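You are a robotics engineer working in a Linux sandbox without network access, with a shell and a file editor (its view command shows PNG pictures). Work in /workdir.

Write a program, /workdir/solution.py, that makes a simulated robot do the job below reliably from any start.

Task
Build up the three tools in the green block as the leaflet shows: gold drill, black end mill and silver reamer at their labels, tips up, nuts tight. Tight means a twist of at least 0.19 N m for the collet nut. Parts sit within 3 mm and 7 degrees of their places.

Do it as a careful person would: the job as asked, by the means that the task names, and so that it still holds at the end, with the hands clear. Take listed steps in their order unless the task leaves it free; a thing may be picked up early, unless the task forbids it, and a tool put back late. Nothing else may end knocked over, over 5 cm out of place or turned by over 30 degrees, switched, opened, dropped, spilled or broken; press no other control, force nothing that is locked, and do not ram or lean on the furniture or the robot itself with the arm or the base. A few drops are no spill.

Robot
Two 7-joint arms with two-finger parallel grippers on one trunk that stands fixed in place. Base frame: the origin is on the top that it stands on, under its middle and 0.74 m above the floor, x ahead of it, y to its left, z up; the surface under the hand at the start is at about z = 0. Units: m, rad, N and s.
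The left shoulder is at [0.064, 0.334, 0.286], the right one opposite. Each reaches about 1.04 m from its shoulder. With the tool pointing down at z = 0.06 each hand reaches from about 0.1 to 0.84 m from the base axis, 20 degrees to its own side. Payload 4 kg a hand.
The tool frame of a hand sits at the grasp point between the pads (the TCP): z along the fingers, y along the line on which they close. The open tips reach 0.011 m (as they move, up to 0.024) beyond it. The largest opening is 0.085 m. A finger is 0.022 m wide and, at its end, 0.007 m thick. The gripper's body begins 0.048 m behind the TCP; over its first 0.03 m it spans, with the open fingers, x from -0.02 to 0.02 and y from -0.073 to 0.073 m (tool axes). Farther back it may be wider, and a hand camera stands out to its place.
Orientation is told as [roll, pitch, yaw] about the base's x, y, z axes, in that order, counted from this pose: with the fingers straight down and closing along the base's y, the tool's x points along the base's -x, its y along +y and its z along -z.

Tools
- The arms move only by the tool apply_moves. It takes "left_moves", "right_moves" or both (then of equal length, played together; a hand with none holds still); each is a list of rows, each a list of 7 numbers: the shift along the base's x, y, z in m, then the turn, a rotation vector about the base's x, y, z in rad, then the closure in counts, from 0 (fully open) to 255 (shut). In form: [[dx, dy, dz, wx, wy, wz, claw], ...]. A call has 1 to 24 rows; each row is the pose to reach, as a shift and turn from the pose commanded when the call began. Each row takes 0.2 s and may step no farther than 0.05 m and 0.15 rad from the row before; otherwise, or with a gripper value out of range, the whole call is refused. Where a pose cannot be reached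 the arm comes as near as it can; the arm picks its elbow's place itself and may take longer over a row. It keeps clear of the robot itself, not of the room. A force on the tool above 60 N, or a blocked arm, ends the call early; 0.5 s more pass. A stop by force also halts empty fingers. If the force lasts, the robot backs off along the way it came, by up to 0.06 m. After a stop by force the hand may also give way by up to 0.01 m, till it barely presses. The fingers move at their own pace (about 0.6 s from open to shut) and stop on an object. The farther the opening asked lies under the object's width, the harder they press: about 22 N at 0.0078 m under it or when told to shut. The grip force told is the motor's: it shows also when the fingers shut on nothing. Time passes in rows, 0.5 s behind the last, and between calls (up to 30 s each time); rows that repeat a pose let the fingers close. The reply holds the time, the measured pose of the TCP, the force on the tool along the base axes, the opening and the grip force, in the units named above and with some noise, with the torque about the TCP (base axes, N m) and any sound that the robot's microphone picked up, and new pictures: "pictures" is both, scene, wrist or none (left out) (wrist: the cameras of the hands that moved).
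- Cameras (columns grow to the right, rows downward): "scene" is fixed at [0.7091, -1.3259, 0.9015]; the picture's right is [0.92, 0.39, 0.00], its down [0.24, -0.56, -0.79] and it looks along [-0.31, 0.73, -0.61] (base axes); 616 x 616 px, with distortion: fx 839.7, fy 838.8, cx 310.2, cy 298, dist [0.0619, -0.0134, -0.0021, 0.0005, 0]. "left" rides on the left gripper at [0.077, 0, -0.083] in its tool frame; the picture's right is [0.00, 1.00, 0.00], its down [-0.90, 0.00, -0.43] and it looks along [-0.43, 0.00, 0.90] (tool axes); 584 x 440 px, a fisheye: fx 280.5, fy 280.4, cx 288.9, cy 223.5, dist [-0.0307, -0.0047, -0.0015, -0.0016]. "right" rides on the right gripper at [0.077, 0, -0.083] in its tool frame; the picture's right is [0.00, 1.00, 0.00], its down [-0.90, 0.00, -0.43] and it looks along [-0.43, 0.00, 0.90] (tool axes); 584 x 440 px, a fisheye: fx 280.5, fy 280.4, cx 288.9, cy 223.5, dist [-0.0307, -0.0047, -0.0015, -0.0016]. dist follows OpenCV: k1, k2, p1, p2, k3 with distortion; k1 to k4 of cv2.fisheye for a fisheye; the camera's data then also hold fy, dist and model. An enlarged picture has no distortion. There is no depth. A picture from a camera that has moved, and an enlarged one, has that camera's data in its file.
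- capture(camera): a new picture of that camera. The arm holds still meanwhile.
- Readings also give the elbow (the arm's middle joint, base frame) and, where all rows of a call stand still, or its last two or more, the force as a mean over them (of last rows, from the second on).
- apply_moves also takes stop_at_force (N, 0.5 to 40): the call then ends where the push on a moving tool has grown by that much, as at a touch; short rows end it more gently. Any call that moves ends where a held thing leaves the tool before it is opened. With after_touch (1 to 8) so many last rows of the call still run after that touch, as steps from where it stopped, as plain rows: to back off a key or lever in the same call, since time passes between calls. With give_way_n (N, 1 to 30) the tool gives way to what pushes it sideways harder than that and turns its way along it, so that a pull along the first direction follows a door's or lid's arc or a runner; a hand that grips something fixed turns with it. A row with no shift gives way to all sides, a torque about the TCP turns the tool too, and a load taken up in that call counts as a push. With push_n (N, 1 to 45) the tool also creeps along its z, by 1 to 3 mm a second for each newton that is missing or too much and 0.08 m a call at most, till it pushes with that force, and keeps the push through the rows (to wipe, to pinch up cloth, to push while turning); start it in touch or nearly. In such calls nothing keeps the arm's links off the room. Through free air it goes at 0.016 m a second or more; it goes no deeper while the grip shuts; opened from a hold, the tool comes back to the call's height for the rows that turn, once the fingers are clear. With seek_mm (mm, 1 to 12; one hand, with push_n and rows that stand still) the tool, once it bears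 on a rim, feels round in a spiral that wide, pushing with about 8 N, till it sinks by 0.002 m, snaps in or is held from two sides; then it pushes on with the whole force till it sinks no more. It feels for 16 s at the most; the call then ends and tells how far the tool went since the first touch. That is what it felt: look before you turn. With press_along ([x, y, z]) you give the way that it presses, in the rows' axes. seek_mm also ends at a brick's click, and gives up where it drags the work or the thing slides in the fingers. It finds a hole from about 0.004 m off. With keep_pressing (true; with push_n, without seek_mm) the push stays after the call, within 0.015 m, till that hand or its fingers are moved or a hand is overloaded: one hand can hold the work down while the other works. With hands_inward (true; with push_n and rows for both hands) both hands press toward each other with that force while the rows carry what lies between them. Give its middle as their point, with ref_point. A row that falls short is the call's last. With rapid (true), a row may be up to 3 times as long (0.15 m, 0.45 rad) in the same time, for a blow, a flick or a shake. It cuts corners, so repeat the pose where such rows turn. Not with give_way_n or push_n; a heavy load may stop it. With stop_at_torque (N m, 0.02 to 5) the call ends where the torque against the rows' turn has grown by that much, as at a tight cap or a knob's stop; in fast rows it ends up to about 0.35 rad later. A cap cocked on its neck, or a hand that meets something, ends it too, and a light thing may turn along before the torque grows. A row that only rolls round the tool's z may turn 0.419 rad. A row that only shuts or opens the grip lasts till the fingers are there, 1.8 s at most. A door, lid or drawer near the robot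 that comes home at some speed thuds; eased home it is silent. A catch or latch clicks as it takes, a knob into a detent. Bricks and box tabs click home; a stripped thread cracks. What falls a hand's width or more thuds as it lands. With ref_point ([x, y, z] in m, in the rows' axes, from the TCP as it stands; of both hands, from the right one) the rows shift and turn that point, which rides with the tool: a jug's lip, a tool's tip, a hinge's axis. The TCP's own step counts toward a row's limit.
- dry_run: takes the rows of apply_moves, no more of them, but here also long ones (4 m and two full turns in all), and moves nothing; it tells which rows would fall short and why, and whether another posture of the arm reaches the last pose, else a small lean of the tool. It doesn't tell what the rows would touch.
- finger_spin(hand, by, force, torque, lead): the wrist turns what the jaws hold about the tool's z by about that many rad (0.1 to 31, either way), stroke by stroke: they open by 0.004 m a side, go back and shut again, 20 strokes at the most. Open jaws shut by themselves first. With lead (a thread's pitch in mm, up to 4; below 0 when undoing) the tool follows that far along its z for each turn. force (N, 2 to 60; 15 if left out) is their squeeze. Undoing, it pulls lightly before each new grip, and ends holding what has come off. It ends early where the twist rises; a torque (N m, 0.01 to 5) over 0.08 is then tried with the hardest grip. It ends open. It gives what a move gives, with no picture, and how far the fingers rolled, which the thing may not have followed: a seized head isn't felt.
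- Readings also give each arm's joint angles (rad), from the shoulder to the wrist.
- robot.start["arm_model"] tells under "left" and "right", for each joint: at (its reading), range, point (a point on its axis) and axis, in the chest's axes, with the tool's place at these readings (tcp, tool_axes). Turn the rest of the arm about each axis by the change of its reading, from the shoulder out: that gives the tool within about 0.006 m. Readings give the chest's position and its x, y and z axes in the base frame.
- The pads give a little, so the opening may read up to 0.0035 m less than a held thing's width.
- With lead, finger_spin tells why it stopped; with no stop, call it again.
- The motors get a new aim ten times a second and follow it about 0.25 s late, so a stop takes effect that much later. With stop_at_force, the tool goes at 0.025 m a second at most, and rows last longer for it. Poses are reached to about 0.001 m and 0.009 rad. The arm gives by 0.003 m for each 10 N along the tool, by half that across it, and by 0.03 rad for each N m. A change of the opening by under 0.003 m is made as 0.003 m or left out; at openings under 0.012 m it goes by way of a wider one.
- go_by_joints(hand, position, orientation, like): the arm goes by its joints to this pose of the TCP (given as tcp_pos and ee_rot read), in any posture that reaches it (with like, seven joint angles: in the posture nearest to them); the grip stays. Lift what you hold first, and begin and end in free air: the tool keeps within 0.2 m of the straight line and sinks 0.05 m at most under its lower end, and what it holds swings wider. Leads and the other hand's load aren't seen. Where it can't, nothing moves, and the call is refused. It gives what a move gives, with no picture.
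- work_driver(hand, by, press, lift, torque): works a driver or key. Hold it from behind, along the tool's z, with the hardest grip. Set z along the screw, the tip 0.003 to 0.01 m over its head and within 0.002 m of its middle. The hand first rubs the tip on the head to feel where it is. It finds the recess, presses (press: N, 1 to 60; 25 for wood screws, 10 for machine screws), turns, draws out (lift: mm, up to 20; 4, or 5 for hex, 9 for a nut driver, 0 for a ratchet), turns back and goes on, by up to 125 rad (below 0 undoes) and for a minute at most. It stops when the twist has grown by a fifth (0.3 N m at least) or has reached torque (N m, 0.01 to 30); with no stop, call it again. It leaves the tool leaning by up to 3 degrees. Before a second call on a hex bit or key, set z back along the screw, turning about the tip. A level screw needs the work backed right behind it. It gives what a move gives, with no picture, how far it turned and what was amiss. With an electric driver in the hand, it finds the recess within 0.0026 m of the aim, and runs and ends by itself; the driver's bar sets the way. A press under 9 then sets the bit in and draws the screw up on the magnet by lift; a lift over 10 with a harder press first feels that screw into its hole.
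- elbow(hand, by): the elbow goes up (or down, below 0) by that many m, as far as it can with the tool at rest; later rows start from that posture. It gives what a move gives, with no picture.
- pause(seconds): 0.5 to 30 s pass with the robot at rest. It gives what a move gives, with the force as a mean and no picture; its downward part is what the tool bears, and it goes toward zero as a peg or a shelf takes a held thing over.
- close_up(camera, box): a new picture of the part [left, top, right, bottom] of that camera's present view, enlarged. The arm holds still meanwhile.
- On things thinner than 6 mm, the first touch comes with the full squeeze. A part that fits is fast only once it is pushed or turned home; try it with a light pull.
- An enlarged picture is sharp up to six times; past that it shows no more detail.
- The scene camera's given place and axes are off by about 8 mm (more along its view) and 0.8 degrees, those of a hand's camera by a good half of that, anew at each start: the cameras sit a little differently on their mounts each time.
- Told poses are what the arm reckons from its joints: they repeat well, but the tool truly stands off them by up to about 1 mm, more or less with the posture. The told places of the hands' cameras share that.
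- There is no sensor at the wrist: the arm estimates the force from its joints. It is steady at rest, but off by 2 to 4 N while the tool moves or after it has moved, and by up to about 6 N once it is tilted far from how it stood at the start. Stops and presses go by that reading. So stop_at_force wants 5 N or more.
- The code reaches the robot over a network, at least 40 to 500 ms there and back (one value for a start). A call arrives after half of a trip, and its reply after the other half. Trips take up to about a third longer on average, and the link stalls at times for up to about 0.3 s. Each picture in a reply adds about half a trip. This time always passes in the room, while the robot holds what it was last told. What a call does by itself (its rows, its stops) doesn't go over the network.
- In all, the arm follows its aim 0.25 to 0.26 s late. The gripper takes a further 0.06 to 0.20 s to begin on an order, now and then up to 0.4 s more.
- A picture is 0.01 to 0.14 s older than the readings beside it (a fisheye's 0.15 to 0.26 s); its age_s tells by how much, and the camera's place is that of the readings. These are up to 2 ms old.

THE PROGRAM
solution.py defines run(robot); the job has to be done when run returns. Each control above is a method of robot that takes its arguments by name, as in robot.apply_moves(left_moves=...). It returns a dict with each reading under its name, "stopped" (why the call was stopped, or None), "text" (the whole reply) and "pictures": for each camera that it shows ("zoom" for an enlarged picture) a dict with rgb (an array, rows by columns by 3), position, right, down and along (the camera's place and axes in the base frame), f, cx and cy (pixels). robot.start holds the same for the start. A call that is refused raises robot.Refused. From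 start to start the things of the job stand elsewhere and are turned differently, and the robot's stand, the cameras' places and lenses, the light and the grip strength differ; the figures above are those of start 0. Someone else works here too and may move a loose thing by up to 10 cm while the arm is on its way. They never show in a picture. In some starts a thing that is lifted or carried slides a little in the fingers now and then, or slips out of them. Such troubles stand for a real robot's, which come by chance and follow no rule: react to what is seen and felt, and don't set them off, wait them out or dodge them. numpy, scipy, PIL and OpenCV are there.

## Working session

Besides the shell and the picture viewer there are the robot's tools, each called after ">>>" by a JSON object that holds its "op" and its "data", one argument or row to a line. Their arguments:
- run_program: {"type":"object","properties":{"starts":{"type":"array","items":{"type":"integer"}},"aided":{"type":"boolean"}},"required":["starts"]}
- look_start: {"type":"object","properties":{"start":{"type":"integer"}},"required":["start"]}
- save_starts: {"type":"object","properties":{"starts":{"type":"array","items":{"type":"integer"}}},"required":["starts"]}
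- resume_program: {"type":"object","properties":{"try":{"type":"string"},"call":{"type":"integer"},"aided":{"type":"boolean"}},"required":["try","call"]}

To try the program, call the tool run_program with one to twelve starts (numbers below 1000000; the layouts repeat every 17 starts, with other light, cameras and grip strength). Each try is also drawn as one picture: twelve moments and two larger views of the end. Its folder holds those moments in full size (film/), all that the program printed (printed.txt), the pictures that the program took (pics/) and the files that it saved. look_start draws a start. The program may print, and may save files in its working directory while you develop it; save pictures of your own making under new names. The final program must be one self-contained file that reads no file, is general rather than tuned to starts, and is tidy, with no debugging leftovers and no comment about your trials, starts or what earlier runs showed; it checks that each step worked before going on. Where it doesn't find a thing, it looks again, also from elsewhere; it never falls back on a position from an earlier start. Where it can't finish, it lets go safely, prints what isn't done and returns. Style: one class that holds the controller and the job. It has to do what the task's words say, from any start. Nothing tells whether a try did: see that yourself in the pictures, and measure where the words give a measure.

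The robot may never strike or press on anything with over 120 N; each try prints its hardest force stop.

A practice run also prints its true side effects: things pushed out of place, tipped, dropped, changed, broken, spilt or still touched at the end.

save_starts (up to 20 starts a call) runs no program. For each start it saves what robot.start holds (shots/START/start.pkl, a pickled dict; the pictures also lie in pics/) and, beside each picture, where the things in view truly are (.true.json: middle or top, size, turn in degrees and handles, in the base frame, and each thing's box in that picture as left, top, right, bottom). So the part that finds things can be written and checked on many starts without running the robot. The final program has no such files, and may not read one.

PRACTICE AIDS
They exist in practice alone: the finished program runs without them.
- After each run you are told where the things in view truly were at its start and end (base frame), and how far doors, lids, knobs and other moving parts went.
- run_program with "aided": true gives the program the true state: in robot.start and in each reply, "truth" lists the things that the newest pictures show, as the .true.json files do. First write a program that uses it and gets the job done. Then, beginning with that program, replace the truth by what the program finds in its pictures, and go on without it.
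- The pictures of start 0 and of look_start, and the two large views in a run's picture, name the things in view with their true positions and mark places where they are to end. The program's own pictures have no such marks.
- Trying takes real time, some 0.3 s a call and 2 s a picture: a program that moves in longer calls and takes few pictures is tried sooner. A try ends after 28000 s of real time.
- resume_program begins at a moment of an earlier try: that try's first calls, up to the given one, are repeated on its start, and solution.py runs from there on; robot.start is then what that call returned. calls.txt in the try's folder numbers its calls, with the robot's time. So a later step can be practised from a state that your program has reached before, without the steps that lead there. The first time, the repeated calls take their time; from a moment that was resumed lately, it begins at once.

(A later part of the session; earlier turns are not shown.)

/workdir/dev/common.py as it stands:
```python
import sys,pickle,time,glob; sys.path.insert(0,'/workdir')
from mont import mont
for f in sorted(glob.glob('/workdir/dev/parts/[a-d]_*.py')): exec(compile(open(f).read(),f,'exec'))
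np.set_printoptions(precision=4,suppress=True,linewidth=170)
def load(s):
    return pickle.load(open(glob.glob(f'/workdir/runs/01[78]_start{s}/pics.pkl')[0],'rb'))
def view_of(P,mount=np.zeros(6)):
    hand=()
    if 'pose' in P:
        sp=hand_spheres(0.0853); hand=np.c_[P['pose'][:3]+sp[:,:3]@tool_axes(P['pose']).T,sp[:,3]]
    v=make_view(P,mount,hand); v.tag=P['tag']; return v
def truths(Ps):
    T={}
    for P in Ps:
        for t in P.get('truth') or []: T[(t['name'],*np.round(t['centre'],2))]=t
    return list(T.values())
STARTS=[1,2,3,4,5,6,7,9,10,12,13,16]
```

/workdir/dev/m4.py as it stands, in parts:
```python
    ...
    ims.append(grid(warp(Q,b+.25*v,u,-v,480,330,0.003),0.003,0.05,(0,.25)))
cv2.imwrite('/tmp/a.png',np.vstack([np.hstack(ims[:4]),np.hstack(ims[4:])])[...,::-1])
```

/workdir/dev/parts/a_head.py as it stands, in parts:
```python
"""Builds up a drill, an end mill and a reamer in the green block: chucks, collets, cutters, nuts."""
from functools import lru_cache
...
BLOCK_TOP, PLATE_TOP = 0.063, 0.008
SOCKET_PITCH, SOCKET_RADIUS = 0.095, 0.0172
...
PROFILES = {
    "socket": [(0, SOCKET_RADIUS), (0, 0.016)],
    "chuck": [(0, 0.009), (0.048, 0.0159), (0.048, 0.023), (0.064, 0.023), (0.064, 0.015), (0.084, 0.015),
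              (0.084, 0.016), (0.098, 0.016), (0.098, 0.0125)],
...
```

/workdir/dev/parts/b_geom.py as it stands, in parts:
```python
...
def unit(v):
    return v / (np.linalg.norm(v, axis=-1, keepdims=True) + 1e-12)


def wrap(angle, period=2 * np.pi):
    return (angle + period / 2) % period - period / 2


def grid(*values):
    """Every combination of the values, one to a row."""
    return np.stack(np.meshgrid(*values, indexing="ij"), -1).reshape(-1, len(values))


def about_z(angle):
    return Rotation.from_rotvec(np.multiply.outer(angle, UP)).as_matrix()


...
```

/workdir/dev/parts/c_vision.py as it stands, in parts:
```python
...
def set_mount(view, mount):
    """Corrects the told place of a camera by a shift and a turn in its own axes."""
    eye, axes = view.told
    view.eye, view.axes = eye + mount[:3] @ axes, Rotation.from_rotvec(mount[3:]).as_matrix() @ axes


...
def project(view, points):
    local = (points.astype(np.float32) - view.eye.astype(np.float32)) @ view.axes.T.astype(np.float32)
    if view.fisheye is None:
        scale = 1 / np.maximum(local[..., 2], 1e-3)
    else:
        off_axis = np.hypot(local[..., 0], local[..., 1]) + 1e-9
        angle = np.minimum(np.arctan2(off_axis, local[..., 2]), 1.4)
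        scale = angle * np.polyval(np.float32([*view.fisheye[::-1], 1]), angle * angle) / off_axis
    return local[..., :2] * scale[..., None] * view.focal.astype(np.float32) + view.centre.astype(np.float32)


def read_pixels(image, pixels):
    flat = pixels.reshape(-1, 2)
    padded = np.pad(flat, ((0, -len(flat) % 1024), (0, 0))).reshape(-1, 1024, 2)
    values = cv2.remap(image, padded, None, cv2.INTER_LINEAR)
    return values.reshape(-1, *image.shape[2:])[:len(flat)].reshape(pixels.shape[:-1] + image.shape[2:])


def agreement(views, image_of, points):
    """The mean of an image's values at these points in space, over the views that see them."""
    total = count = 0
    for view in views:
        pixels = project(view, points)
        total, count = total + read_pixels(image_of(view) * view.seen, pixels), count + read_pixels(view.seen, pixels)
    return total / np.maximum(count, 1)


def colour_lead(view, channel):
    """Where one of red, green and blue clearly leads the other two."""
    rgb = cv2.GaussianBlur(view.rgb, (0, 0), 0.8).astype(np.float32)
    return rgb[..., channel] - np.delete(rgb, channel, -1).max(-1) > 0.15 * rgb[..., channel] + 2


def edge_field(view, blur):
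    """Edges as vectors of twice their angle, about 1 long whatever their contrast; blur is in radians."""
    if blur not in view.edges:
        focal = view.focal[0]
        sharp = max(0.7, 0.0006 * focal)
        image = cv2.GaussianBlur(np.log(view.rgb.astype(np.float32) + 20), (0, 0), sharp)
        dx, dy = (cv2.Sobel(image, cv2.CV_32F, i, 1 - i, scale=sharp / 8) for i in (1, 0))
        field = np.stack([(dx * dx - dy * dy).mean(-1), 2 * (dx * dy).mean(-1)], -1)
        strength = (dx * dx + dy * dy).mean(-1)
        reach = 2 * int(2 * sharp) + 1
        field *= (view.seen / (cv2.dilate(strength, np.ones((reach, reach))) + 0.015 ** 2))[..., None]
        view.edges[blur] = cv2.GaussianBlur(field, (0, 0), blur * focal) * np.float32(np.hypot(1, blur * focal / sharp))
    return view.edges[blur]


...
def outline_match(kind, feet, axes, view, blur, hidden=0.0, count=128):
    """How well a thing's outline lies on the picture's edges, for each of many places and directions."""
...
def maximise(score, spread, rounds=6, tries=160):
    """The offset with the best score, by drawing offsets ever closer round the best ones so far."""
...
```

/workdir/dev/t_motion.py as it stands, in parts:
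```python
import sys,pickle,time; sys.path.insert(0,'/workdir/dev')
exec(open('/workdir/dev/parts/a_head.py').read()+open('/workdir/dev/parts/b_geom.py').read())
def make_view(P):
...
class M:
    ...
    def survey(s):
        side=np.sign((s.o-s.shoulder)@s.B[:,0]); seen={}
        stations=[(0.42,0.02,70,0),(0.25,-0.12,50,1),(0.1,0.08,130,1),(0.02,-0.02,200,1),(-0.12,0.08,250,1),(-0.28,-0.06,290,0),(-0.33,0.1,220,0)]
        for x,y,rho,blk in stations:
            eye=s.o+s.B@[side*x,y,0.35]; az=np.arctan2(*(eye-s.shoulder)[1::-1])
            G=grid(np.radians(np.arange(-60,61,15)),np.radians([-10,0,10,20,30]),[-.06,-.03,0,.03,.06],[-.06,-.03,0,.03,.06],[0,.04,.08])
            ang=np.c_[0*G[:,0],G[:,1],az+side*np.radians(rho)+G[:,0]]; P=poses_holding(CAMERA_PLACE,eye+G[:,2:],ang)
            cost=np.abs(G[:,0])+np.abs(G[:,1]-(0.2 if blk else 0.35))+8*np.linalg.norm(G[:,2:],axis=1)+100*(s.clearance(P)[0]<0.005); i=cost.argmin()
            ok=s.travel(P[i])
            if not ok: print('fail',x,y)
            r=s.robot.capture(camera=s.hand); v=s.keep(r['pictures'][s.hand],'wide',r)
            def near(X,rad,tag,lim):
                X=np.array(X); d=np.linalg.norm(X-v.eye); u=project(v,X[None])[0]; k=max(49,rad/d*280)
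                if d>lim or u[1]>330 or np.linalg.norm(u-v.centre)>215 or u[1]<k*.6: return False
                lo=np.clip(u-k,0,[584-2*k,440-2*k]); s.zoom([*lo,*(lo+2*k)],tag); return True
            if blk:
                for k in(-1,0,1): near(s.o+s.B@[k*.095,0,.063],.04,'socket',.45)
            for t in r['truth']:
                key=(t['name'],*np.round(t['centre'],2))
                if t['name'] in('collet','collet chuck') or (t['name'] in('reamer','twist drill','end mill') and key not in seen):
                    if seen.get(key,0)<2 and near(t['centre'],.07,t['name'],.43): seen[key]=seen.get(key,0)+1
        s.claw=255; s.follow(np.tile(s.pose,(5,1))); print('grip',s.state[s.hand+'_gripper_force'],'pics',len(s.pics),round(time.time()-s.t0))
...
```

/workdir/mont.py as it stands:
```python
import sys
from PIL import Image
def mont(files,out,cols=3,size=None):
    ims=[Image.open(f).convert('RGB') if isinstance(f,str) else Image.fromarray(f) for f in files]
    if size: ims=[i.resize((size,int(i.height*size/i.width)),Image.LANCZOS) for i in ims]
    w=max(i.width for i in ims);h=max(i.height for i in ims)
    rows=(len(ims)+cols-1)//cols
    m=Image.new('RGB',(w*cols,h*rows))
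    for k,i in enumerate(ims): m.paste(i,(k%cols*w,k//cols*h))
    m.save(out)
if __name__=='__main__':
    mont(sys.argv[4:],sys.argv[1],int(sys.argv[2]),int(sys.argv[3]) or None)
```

```bash
cd /workdir/dev; python3 - <<'E'
s=open('parts/c_vision.py').read()
i=s.index("def colour_lead"); j=s.index("def edge_field")
s=s[:i]+'''def colour_lead(view, channel):
    """From 0 to 1: how clearly one of red, green and blue leads the other two."""
    rgb = cv2.GaussianBlur(view.rgb.astype(np.float32), (0, 0), 0.7)
    lead = (rgb[..., channel] - np.delete(rgb, channel, -1).max(-1)) / (rgb[..., channel] + 10)
    return np.clip(lead / 0.25, 0, 1)


'''+s[j:]
s=s.replace("points.astype(np.float32) - view.eye.astype(np.float32)) @ view.axes.T.astype(np.float32)","points - view.eye.astype(points.dtype)) @ view.axes.T.astype(points.dtype)")
s=s.replace("np.polyval(np.float32([*view.fisheye[::-1], 1]), angle * angle)","np.polyval(np.array([*view.fisheye[::-1], 1], points.dtype), angle * angle)")
s=s.replace("view.focal.astype(np.float32) + view.centre.astype(np.float32)","view.focal.astype(points.dtype) + view.centre.astype(points.dtype)")
s=s.replace("flat = pixels.reshape(-1, 2)","flat = pixels.reshape(-1, 2).astype(np.float32)")
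s+='''

def find_socket(view, centre, yaw, reach):
    """The pixel of a socket's middle, from the green round its steel rim, or None."""
    green = colour_lead(view, 1)
    spokes = about_z(yaw + np.radians(np.r_[40:141:5, 220:321:5]))[:, :, 0]

    def green_at(shifts, radius):
        return read_pixels(green, project(view, centre + np.c_[shifts, 0 * shifts[:, 0]][:, None] + radius * spokes))

    def contrast(shifts, band):
        return (green_at(shifts, SOCKET_RADIUS + band) - green_at(shifts, SOCKET_RADIUS - band)).mean(-1)

    if read_pixels(view.seen, project(view, centre + SOCKET_RADIUS * spokes)).mean() < 0.85:
        return None
    shifts = grid(*[np.arange(-reach, reach, 0.0008)] * 2)
    shift = shifts[np.argmax(contrast(shifts, 0.001) + contrast(shifts, 0.003) + contrast(shifts, 0.006))]
    shift = shift + maximise(lambda more: contrast(shift + more, 0.0005), [0.0006] * 2, 4, 60)
    return project(view, centre + [*shift, 0]) if contrast(shift[None], 0.001)[0] > 0.3 else None
'''
open('parts/c_vision.py','w').write(s)
s=open('parts/a_head.py').read().replace('''    "socket": [(0, SOCKET_RADIUS), (0, 0.016)],\n''','');open('parts/a_head.py','w').write(s)
E
cat > p1.py <<'E'
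from common import *
def rect(mask,G):
    m=cv2.morphologyEx(mask.astype(np.uint8),cv2.MORPH_OPEN,np.ones((3,3))); n,lab,st,_=cv2.connectedComponentsWithStats(m)
    return cv2.minAreaRect(G[lab==1+st[1:,4].argmax()][:,:2].astype(np.float32))
out={}; ims=[]
for s in STARTS:
    Ps=load(s); W=[view_of(P) for P in Ps if P['tag']=='wide']; t0=time.time()
    G=grid(np.arange(0,.6,.002),np.arange(-.6,.6,.002),[BLOCK_TOP]).reshape(300,600,3)
    A=agreement(W,lambda v:colour_lead(v,1),G); c,sz,a=rect(A>.55,G); a=np.radians(a+90*(sz[0]<sz[1]))
    sh=np.array([.06,.33*np.sign(c[1])]); a+=np.pi*(np.array([-np.sin(a),np.cos(a)])@(c-sh)<0)
    def sockets(x): return np.array([x[0],x[1],BLOCK_TOP])+np.outer([-1,0,1],about_z(x[2])[:,0])*SOCKET_PITCH
    res=[]
    for V in (W,W+[view_of(P) for P in Ps if P['tag'] in('socket','block')]):
        x=np.r_[c,wrap(a),np.zeros(6)]
        for reach in(0.018,0.004):
            obs=[]
            for v in V:
                set_mount(v,x[3:])
                for k,S in enumerate(sockets(x)):
                    u=find_socket(v,S,x[2],reach)
                    if u is not None: obs.append((v,k,u))
            def err(x):
                S=sockets(x); e=[]
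                for v,k,u in obs: set_mount(v,x[3:]); e.append((project(v,S[k])-u)/v.focal*300)
                return np.r_[np.ravel(e),x[3:6]*30,x[6:]*15]
            r=least_squares(err,x,loss='cauchy',f_scale=reach*100,x_scale=.001); x=r.x
        res.append(x); print(s,len(obs),np.round(x[:2],4),round(np.degrees(x[2]),2),(x[3:]*1e3).round(1),'res',np.percentile(abs(r.fun[:-6]),[50,90]).round(2),round(time.time()-t0,1))
    out[s]=x
pickle.dump(out,open('cal.pkl','wb'))
E
python3 p1.py
```

```text
1 6 [ 0.2972 -0.2682] -44.88 [ 7.3  0.2  9.6 -6.1 -4.6 -5.7] res [0.06 0.17] 1.2
1 19 [ 0.2974 -0.2683] -45.02 [ 7.2 -1.1  9.5 -3.4 -3.6 -5.7] res [0.14 0.47] 2.9
2 6 [ 0.331  -0.3037] -45.05 [ 4.5  2.9 -3.3  3.1  0.3  0.2] res [0.03 0.18] 1.2
2 16 [ 0.3307 -0.3039] -45.0 [ 4.8  3.5 -3.9  1.4  1.8  2.3] res [0.19 0.46] 3.3
3 16 [0.2963 0.2687] -135.04 [-4.4  2.5 -1.7 -1.2 -3.3 -1.2] res [0.12 0.33] 1.4
3 26 [0.2964 0.2687] -134.92 [-5.4  2.2 -2.1 -1.2 -5.4 -0.7] res [0.26 0.51] 3.7
4 12 [ 0.2607 -0.3049] -45.06 [ 5.9 -0.3 -0.2 -1.3 -0.7  2.4] res [0.18 0.88] 1.2
4 22 [ 0.2608 -0.3049] -44.98 [ 5.8  0.2 -1.1 -3.6  0.4  4.5] res [0.25 1.  ] 3.2
5 11 [ 0.2971 -0.2685] -45.06 [ 0.2  6.   8.7  1.6 12.7 -2.1] res [0.11 0.48] 1.2
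5 20 [ 0.2969 -0.2686] -45.02 [-0.8  5.2  8.5  3.5 10.8 -2.5] res [0.23 0.82] 3.2
6 10 [ 0.2969 -0.2682] -45.01 [ 0.9 -0.3  2.7 -3.2  2.6 -1.9] res [0.1  0.42] 1.1
6 19 [ 0.2969 -0.2683] -44.94 [ 0.3 -0.6  2.5 -2.2  1.9 -1.4] res [0.16 0.57] 3.0
7 10 [0.2961 0.2681] -134.83 [ 2.7 -1.4  1.4 -3.   1.   1.4] res [0.13 0.69] 1.1
7 18 [0.2965 0.2688] -134.89 [ 2.5 -1.1  1.2 -4.2  1.9  1.1] res [0.14 0.5 ] 3.1
9 9 [ 0.2964 -0.2671] -44.94 [-2.8  1.1 -1.5 -2.4  8.9  3.2] res [0.09 0.19] 1.1
9 18 [ 0.2966 -0.2674] -44.93 [-3.3  2.9 -1.2 -9.9  8.6  2.3] res [0.23 0.79] 3.0
10 10 [ 0.2965 -0.2691] -44.91 [-2.   1.   0.1  4.2 -1.6 -6.2] res [0.14 0.69] 1.1
10 19 [ 0.2967 -0.2694] -44.93 [-0.9  1.1 -0.5  2.8  2.6 -5.1] res [0.25 0.76] 2.9
12 9 [ 0.2976 -0.2697] -45.04 [ 2.8  1.3 -0.3 -3.2  4.3 -1.5] res [0.1  0.39] 1.1
12 18 [ 0.2974 -0.2696] -45.06 [ 3.7  0.4 -0.4 -1.4  8.2 -0.6] res [0.22 0.55] 3.0
13 15 [ 0.2967 -0.2692] -45.0 [-1.3 -1.8  6.1 -9.7 12.8  4.8] res [0.15 0.39] 1.3
13 24 [ 0.2965 -0.2693] -44.99 [ -2.2  -1.1   5.5 -11.8  10.5   5.1] res [0.19 0.67] 3.3
16 10 [0.2968 0.3394] -134.86 [ 2.7  0.6 -3.9  1.5  1.3 -6.7] res [0.17 0.39] 1.1
16 22 [0.2966 0.3395] -134.87 [ 2.9  2.4 -3.1 -5.6  3.7 -8.7] res [0.23 0.68] 2.7
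```

```bash
cd /workdir/dev; cat > p2.py <<'E'
from common import *
cal=pickle.load(open('cal.pkl','rb')); ims=[]
def busy(v):
    e=np.linalg.norm(edge_field(v,0.002),axis=-1); return cv2.GaussianBlur(np.clip(e*2,0,1),(0,0),4)
def paper(v):
    g=v.rgb.astype(np.float32).min(-1); ref=np.median(g[v.seen>0]); return np.clip((cv2.dilate(g,np.ones((9,9)))/ref-1.15)/.3,0,1)
for s in STARTS:
    Ps=load(s); x=cal[s]; W=[view_of(P,x[3:]) for P in Ps if P['tag']=='wide']
    G=grid(np.arange(.42,-.34,-.003),np.arange(-.6,.65,.003),[0]); n=len(np.arange(-.6,.65,.003)); G=(G[:,[1,0,2]]@about_z(x[2]).T+[x[0],x[1],0]).reshape(-1,n,3)
    a=agreement(W,busy,G+.018*UP); b=agreement(W,lambda v:colour_lead(v,2),G+.024*UP); c=agreement(W,paper,G)
    ims.append((np.clip(np.stack([a*1.5,c*.6,b],-1),0,1)*255).astype(np.uint8))
mont(ims,'/tmp/a.png',4)
E
python3 p2.py
```

```text
(no output)
```

View /tmp/a.png

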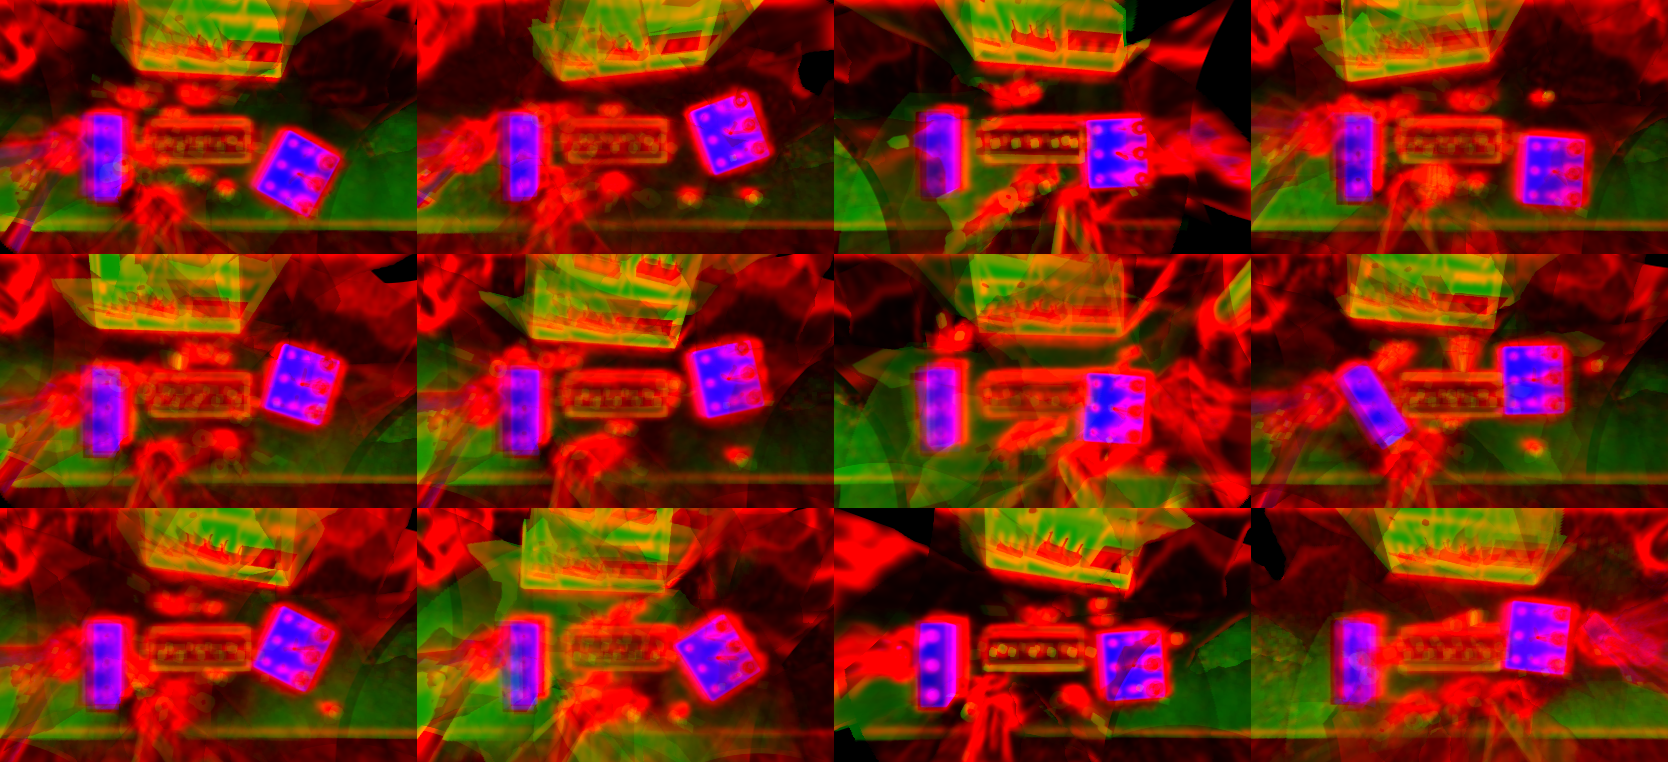

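```bash
cd /workdir/dev; python3 - <<'E'
s=open('parts/c_vision.py').read()
i=s.index("def agreement"); j=s.index("def colour_lead")
s=s[:i]+'''def agreement(views, images, points):
    """The mean of the views' images at these points in space, over the views that see them."""
    total = count = 0
    for view, image in zip(views, images):
        pixels = project(view, points)
        seen = read_pixels(view.seen, pixels)
        total, count = total + seen * read_pixels(image, pixels), count + seen
    return total / np.maximum(count, 1)


'''+s[j:]
s=s.replace('''def edge_field''','''def paleness(view):
    """From 0 to 1: where the picture, without its thin dark print, is paler than the bench."""
    grey = view.rgb.min(-1)
    paper = cv2.morphologyEx(grey, cv2.MORPH_CLOSE, np.ones((9, 9))).astype(np.float32)
    return np.clip(paper / np.float32(np.median(grey[view.seen > 0])) - 1, 0, 0.6) / 0.6


def edge_field''')
s+='''

def fit_panel(views, images, middle, across, along, guesses):
    """[x, y, yaw] and contrast of a rectangular face that is bright in the images, starting from the best guess.
    The face is given by its middle and its two half sides, in the thing's own frame."""
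    t = np.linspace(-0.95, 0.95, 10)[:, None]
    sides = [(out, run) for out, run in ((across, along), (along, across)) for out in (out, -np.array(out))]
    border = np.vstack([np.add(middle, out) + t * run for out, run in sides])
    outward = np.vstack([unit(out + 0 * t) for out, _ in sides])

    def contrast(places, band):
        turned = np.stack([border - band * outward, border + band * outward])[:, None] @ about_z(-places[:, 2])
        inside, outside = agreement(views, images, turned + (places * [1, 1, 0])[:, None])
        return (inside - outside).mean(-1)

    place = guesses[np.argmax(contrast(guesses, 0.02))]
    for band in (0.012, 0.004):
        place = place + maximise(lambda more: contrast(place + more, band), [band, band, 8 * band], 4)
    return place, contrast(place[None], 0.008)[0]
'''
open('parts/c_vision.py','w').write(s)
E
cat > p3.py <<'E'
from common import *
cal=pickle.load(open('cal.pkl','rb')); out={}
for s in STARTS:
    Ps=load(s); x=cal[s]; W=[view_of(P,x[3:]) for P in Ps if P['tag']=='wide']; T={t['name']:t for t in truths(Ps)}; t0=time.time()
    def around(xs,ys,yaws):
        g=grid(xs,ys,yaws); return np.c_[(g*[1,1,0]@about_z(x[2]).T)[:,:2]+x[:2],g[:,2]+x[2]]
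    blue=[colour_lead(v,2) for v in W]; line=f'{s} '; out[s]={}
    for n in('collet stand','blue holder stand'):
        sz=(0.176,0.204,0.024) if n[0]=='c' else (0.08,0.25,0.056)
        g=around(np.arange(-.6,.65,.02),np.arange(-.3,.3,.02),[0]); g=g[agreement(W,blue,g*[1,1,0]+sz[2]*UP)>.5]
        g=np.vstack([g+[0,0,a] for a in np.radians(np.arange(0,180,15))])
        p,c=fit_panel(W,blue,sz[2]*UP,[sz[0]/2,0,0],[0,sz[1]/2,0],g); t=T.get(n); out[s][n]=p
        if t: line+=f" {((p[:2]-t['centre'][:2])*1e3).round(0)} {wrap(np.degrees(p[2])-t['yaw'],180):.1f} c={c:.2f} |"
    pale=[paleness(v) for v in W]
    for back in (0.135,0.185):
        p,c=fit_panel(W,pale,[0,back/2,.1325],[.21,0,0],[0,back/2,.1325],around(np.arange(-.3,.3,.03),np.arange(.08,.35,.02),np.radians(np.arange(-20,21,8)))); t=T['leaflet']; out[s]['leaflet']=p
        line+=f" {((np.array(t['centre'][:2])-p[:2])@about_z(p[2])[:2,:2]*1e3).round(0)} {wrap(np.degrees(p[2])-t['yaw'],180):.1f} c={c:.2f} |"
    print(line,round(time.time()-t0,1))
print(T['blue holder stand']); pickle.dump(out,open('fix.pkl','wb'))
E
python3 p3.py
```

```text
1  [1. 0.] -0.3 c=0.67 | [-7. -8.] -0.1 c=0.51 | [ 0. 92.] -0.1 c=0.49 | [-5. 93.] 0.0 c=0.35 | 0.4
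2  [-3.  1.] 0.6 c=0.75 | [-8. -8.] -0.0 c=0.55 | [ 3. 95.] -0.8 c=0.46 | [-10.  95.] -0.7 c=0.33 | 0.5
3  [0. 1.] 0.6 c=0.65 | [-11.   7.] 0.0 c=0.36 | [ 1. 94.] 0.1 c=0.35 | [ 6. 94.] 1.1 c=0.28 | 0.4
4  [-1. -0.] 0.1 c=0.64 | [-7. -9.] -0.1 c=0.41 | [ 2. 94.] 0.4 c=0.48 | [ 1. 95.] -0.1 c=0.38 | 0.4
5  [-2.  1.] -0.2 c=0.81 | [-7. -8.] -0.0 c=0.38 | [ 2. 94.] -0.1 c=0.52 | [ 2. 94.] -0.2 c=0.41 | 0.4
6  [-0.  1.] -0.1 c=0.68 | [-6. -8.] 0.4 c=0.42 | [ 2. 94.] -0.2 c=0.47 | [-4. 93.] -0.1 c=0.40 | 0.4
7  [-0. -0.] 0.1 c=0.68 | [-10.   6.] -0.3 c=0.39 | [-13. 201.] 5.0 c=0.30 | [-19. 253.] 2.0 c=0.19 | 0.4
9  [-1.  2.] 0.5 c=0.72 | [ 2. 14.] 0.5 c=0.49 | [ 3. 92.] 0.1 c=0.48 | [-2. 93.] -0.3 c=0.39 | 0.4
10  [ 0. -1.] 0.6 c=0.73 | [-7. -9.] 0.1 c=0.45 | [-0. 93.] -0.8 c=0.39 | [-0. 93.] -0.6 c=0.30 | 0.4
12  [-1.  0.] -0.1 c=0.65 | [9. 7.] 0.2 c=0.38 | [ -1. 170.] -6.2 c=0.32 | [  1. 205.] -3.6 c=0.29 | 0.4
13  [ 0. -0.] 0.1 c=0.66 | [ -7. -10.] -0.0 c=0.40 | [ 1. 94.] -0.1 c=0.37 | [ 3. 94.] 0.2 c=0.33 | 0.4
16  [-1. -0.] -0.6 c=0.76 | [-9.  7.] 0.3 c=0.49 | [-1. 93.] 0.2 c=0.45 | [ 7. 94.] 0.3 c=0.29 | 0.4
{'name': 'blue holder stand', 'centre': [0.466, 0.566, 0.028], 'size': [0.076, 0.23, 0.056], 'yaw': -135.0, 'tilt': 0, 'foot_top_z': [0.0, 0.056]}
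```

```bash
cd /workdir/dev; python3 - <<'E'
s=open('parts/c_vision.py').read()
i=s.index("def paleness"); j=s.index("def edge_field")
s=s[:i]+'''def paleness(view):
    """The logarithm of the picture's whiteness, without its thin dark print."""
    return 2 * np.log(cv2.morphologyEx(view.rgb.min(-1), cv2.MORPH_CLOSE, np.ones((7, 7))) + np.float32(20))


'''+s[j:]
s=s.replace('''        inside, outside = agreement(views, images, turned + (places * [1, 1, 0])[:, None])
        return (inside - outside).mean(-1)
''','''        points, total = (turned + (places * [1, 1, 0])[:, None]).astype(np.float32), 0
        for view, image in zip(views, images):
            pixels = project(view, points)
            inside, outside = read_pixels(image, pixels)
            total = total + np.clip(inside - outside, -0.7, 0.7) * read_pixels(view.seen, pixels).min(0)
        return total.mean(-1) / len(views)
''')
open('parts/c_vision.py','w').write(s)
E
sed -i 's/(0.08,0.25,0.056)/(0.076,0.23,0.056)/; s/(0.135,0.185)/(0.125,0.15,0.138)/; /^print(T/s/.*; //' p3.py; python3 p3.py
cat > parts/d_find.py <<'E'


# ---------------------------------------------------------------- parts

def length_of(kind):
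    return PROFILES[kind][-1][0]


def make_part(kind, foot, axis=UP, hidden=0.0):
    """A round thing; hidden is the length of it that stands in a hole."""
    return SimpleNamespace(kind=kind, foot=np.array(foot, float), axis=np.array(axis, float), hidden=hidden,
                           slot=None, score=0.0)


def middle_of(part):
    return part.foot + part.axis * length_of(part.kind) / 2


def best_views(scores, count):
    """The mean over the best few views, so that a view that is blocked does no harm."""
    return np.sort(scores, axis=0)[-count:].mean(0)


def refine(part, views, shift, turn=(), blurs=(0.003, 0.001), weight=0.0):
    """Fits a part to the views. The rows of shift (m) and of turn (rad, about its middle) tell which ways,
    and about how far, it may be off; weight holds it back where the pictures tell little."""
    shift, turn = np.reshape(shift, (-1, 3)), np.reshape(turn, (-1, 3))
    middle, half = middle_of(part), length_of(part.kind) / 2

    def placed(offsets):
        axes = Rotation.from_rotvec(offsets[:, len(shift):] @ turn).apply(part.axis)
        return middle + offsets[:, :len(shift)] @ shift - half * axes, axes

    def match(offsets, blur):
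        scores = [outline_match(part.kind, *placed(offsets), view, blur, part.hidden) for view in views]
        return best_views(scores, 3) - weight * np.log1p(offsets ** 2).sum(1)

    offset = np.zeros(len(shift) + len(turn))
    for step, blur in enumerate(blurs):
        offset = offset + maximise(lambda more: match(offset + more, blur), np.full(len(offset), 0.3 ** step),
                                   2 + len(offset), 40 * len(offset))
    feet, axes = placed(offset[None])
    fitted = make_part(part.kind, feet[0], axes[0], part.hidden)
    fitted.score = match(offset[None], blurs[-1])[0] + weight * np.log1p(offset ** 2).sum()
    return fitted


def scan(kind, tilt, height, spots, views, hidden=0.0, keep=8):
    """The best few separate places for a thing at this tilt, with its middle at this height over the spots."""
    turns = np.radians(np.arange(0, 360, 15)) if np.sin(tilt) > 0.1 else [0.0]
    axes = np.repeat(about_z(turns) @ [np.sin(tilt), 0, np.cos(tilt)], len(spots), 0)
    middles = np.tile(spots, (len(turns), 1)) + height * UP
    feet = middles - axes * length_of(kind) / 2
    scores = np.zeros((len(views), len(feet)), np.float32)
    for row, view in zip(scores, views):
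        shown = np.flatnonzero(read_pixels(view.seen, project(view, middles)) > 0)
        for chunk in np.array_split(shown, len(shown) // 4000 + 1):
            if len(chunk):
                row[chunk] = outline_match(kind, feet[chunk], axes[chunk], view, 0.004, hidden, 48)
    scores, found = best_views(scores, 3), []
    while len(found) < keep and len(scores) and scores.max() > 0.05:
        best = scores.argmax()
        part = make_part(kind, feet[best], axes[best], hidden)
        found.append(refine(part, views, 0.002 * np.eye(3)[:2], [0.1 * UP] * (len(turns) > 1), (0.002,)))
        scores[np.linalg.norm(middles - middles[best], axis=1) < 0.015] = 0
    return found
E
cat > p4.py <<'E'
from common import *
cal=pickle.load(open('cal.pkl','rb')); fix=pickle.load(open('fix.pkl','rb'))
NAME={'chuck':'collet chuck','collet':'collet','nut':'collet nut','drill':'twist drill','mill':'end mill','reamer':'reamer'}
res={}
for s in [int(a) for a in sys.argv[1:]] or STARTS:
    Ps=load(s); x=cal[s]; W=[view_of(P,x[3:]) for P in Ps if P['tag']=='wide']; T=truths(Ps); t0=time.time(); F=fix[s]
    def inside(G,p,sz,off=0): return (np.abs((G-[p[0],p[1],0])@about_z(p[2])-[0,off,0])[:,:2]<np.array(sz)/2).all(1)
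    G=grid(np.arange(-.6,.65,.003),np.arange(-.32,.3,.003),[0])@about_z(x[2]).T+[x[0],x[1],0]
    G=G[~inside(G,F['leaflet'],[.44,.3],.15)&~inside(G,x,[.28,.085])&~inside(G,F['blue holder stand'],[.085,.24])]
    G[inside(G,x,[.29,.122]),2]=.008; st=inside(G,F['collet stand'],[.176,.204]); G[st,2]=.024
    busy=[cv2.GaussianBlur(np.clip(np.linalg.norm(edge_field(v,0.002),axis=-1)*2,0,1),(0,0),4) for v in W]
    e=np.maximum(agreement(W,busy,G+.018*UP),agreement(W,busy,G+.06*UP)); S=G[(e>.3)&~st]; line=f'{s} cells {len(S)}'
    print(line)
    for kind,tilt,h,spots,hid in[('chuck',0,.049,S,0),('collet',0,.0175,S,0),('nut',0,.011,G[st],0),('drill',0,.02,G[st],.018),('chuck',73,.0218,S[::2],0),('chuck',90,.023,S[::2],0),('collet',82,.0112,S[::2],0)]:
        t1=time.time(); C=sorted(scan(kind,np.radians(tilt),h,spots,W,hid,6),key=lambda p:-p.score); o=[]
        for p in C:
            d=[(np.linalg.norm((middle_of(p)-t['centre'])[:2]),t) for t in T if t['name'] not in('leaflet','collet stand','blue holder stand')]; d,t=min(d,key=lambda a:a[0])
            ok=d<.005 and (t['name']==NAME[kind] or kind=='drill') and abs(t['tilt']-tilt)<5
            o.append(f"{p.score:.2f}"+(f"*{d*1e3:.0f}" if ok else '~' if d<.04 else ''))
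        n=sum((t['name']==NAME[kind] or kind=='drill' and t['size'][0]<.011) and abs(t['tilt']-tilt)<5 for t in T)
        print(f'   {kind}{tilt} n={n}',*o,f'[{time.time()-t1:.1f}]',end=' |')
    print()
E
python3 p4.py 1 4 9 16
```

```text
1  [-1.  2.] 0.4 c=0.37 | [3. 1.] -0.4 c=0.36 | [ 1. 92.] -0.5 c=0.18 | [ 0. 93.] 0.0 c=0.18 | [ 1. 93.] -0.3 c=0.18 | 0.5
2  [-3.  2.] 0.1 c=0.23 | [-1.  1.] 0.1 c=0.28 | [ 3. 95.] -0.7 c=0.17 | [ 2. 96.] -0.7 c=0.17 | [ 3. 96.] -0.5 c=0.18 | 0.5
3  [ 1. -1.] 0.2 c=0.33 | [-2. -2.] -0.2 c=0.28 | [-1. 94.] 0.6 c=0.23 | [ 0. 95.] 1.0 c=0.23 | [-0. 95.] 0.9 c=0.23 | 0.4
4  [-2.  1.] 0.4 c=0.36 | [ 1. -0.] 0.1 c=0.30 | [ 2. 94.] 0.5 c=0.22 | [ 1. 95.] 0.2 c=0.21 | [ 1. 95.] 0.3 c=0.21 | 0.5
5  [-3. -0.] -0.2 c=0.31 | [0. 1.] -0.1 c=0.28 | [ 2. 94.] -0.1 c=0.20 | [ 1. 95.] -0.1 c=0.20 | [ 1. 94.] -0.2 c=0.20 | 0.5
6  [-2.  2.] 0.0 c=0.27 | [ 2. -1.] 0.4 c=0.33 | [ 3. 94.] -0.0 c=0.22 | [ 3. 94.] 0.1 c=0.22 | [ 2. 94.] -0.0 c=0.22 | 0.5
7  [ -2. -21.] -89.9 c=0.20 | [-1. -3.] -0.0 c=0.31 | [-2. 94.] -0.3 c=0.22 | [ 0. 95.] -0.1 c=0.21 | [-1. 94.] -0.4 c=0.22 | 0.4
9  [-2.  3.] 0.3 c=0.36 | [-0.  3.] 0.1 c=0.31 | [ 4. 93.] -0.4 c=0.14 | [ 3. 93.] -0.4 c=0.14 | [ 4. 93.] 0.4 c=0.14 | 0.5
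10  [-1.  0.] -0.1 c=0.38 | [1. 0.] 0.1 c=0.33 | [ 1. 93.] -0.4 c=0.12 | [ 1. 95.] -0.4 c=0.12 | [ 1. 93.] -0.2 c=0.12 | 0.4
12  [-1. -0.] -0.1 c=0.34 | [ 1. -0.] -0.2 c=0.29 | [ 2. 95.] -0.2 c=0.22 | [ 1. 95.] -0.3 c=0.22 | [ 2. 95.] -0.2 c=0.22 | 0.5
13  [-1. -0.] -0.1 c=0.35 | [ 2. -1.] 0.2 c=0.31 | [ 3. 95.] -0.4 c=0.19 | [ 4. 95.] -0.3 c=0.19 | [ 3. 95.] -0.4 c=0.19 | 0.5
16  [0. 2.] -0.2 c=0.41 | [-2. -3.] -0.0 c=0.23 | [-2. 93.] 0.2 c=0.19 | [ 0. 95.] 0.6 c=0.19 | [-1. 94.] 0.4 c=0.19 | 0.5
1 cells 32527
   chuck0 n=3 0.53*1 0.51*1 0.47*1 0.27~ 0.14~ 0.13 [1.0] |   collet0 n=3 0.52*1 0.50*0 0.49*1 0.23~ 0.20~ 0.20~ [0.9] |   nut0 n=3 0.67*1 0.65*1 0.62*1 0.36~ 0.19 0.18 [0.3] |   drill0 n=3 0.51*1 0.48*0 0.45*1 0.45*1 0.21~ 0.20~ [0.3] |   chuck73 n=0 0.20~ 0.20 0.19~ 0.18~ 0.18 0.18~ [7.8] |   chuck90 n=0 0.20 0.18~ 0.17~ 0.17~ 0.17~ 0.16 [8.2] |   collet82 n=0 0.38 0.37 0.36 0.36~ 0.36 0.35 [8.5] |
4 cells 34751
   chuck0 n=2 0.53*1 0.52*1 0.41*0 0.14 0.11 0.09~ [1.0] |   collet0 n=3 0.44*1 0.43*2 0.35~ 0.31*1 0.21~ 0.21~ [0.9] |   nut0 n=3 0.65*1 0.65*2 0.64*2 0.30~ 0.24~ 0.19~ [0.3] |   drill0 n=3 0.50*1 0.48*3 0.45*2 0.26~ 0.26 0.23 [0.3] |   chuck73 n=0 0.25~ 0.22 0.22 0.21 0.21 0.21 [9.0] |   chuck90 n=1 0.40*1 0.28~ 0.20 0.20 0.19 0.18~ [8.8] |   collet82 n=0 0.41 0.40 0.39 0.39 0.38 0.37 [8.9] |
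9 cells 31038
   chuck0 n=1 0.49*2 0.15~ 0.13~ 0.12~ 0.12 0.12 [0.8] |   collet0 n=3 0.51*1 0.46*0 0.27*2 0.26~ 0.22~ 0.19~ [0.8] |   nut0 n=3 0.63*1 0.63*1 0.62*2 0.37*4 0.28~ 0.15 [0.3] |   drill0 n=3 0.53*1 0.48*1 0.43*4 0.26~ 0.25~ 0.20~ [0.3] |   chuck73 n=2 0.42*1 0.41*2 0.34~ 0.22 0.20 0.18 [7.2] |   chuck90 n=0 0.24~ 0.24 0.23~ 0.22 0.22~ 0.19 [7.3] |   collet82 n=0 0.38 0.38 0.37 0.37 0.37 0.36 [7.6] |
16 cells 38517
   chuck0 n=3 0.55*0 0.45*1 0.45*0 0.16~ 0.13~ 0.13~ [1.0] |   collet0 n=2 0.45*1 0.40*1 0.20~ 0.19 0.19~ 0.17~ [0.9] |   nut0 n=3 0.70*1 0.67*0 0.67*0 0.50*2 0.25~ 0.21~ [0.3] |   drill0 n=3 0.56*2 0.50*1 0.47*2 0.30~ 0.29~ 0.21~ [0.3] |   chuck73 n=0 0.25 0.20 0.19~ 0.18~ 0.18~ 0.18 [9.2] |   chuck90 n=0 0.23 0.22 0.22 0.21~ 0.19~ 0.17~ [9.4] |   collet82 n=1 0.40~ 0.38~ 0.37~ 0.37 0.37~ 0.35 [9.7] |
```

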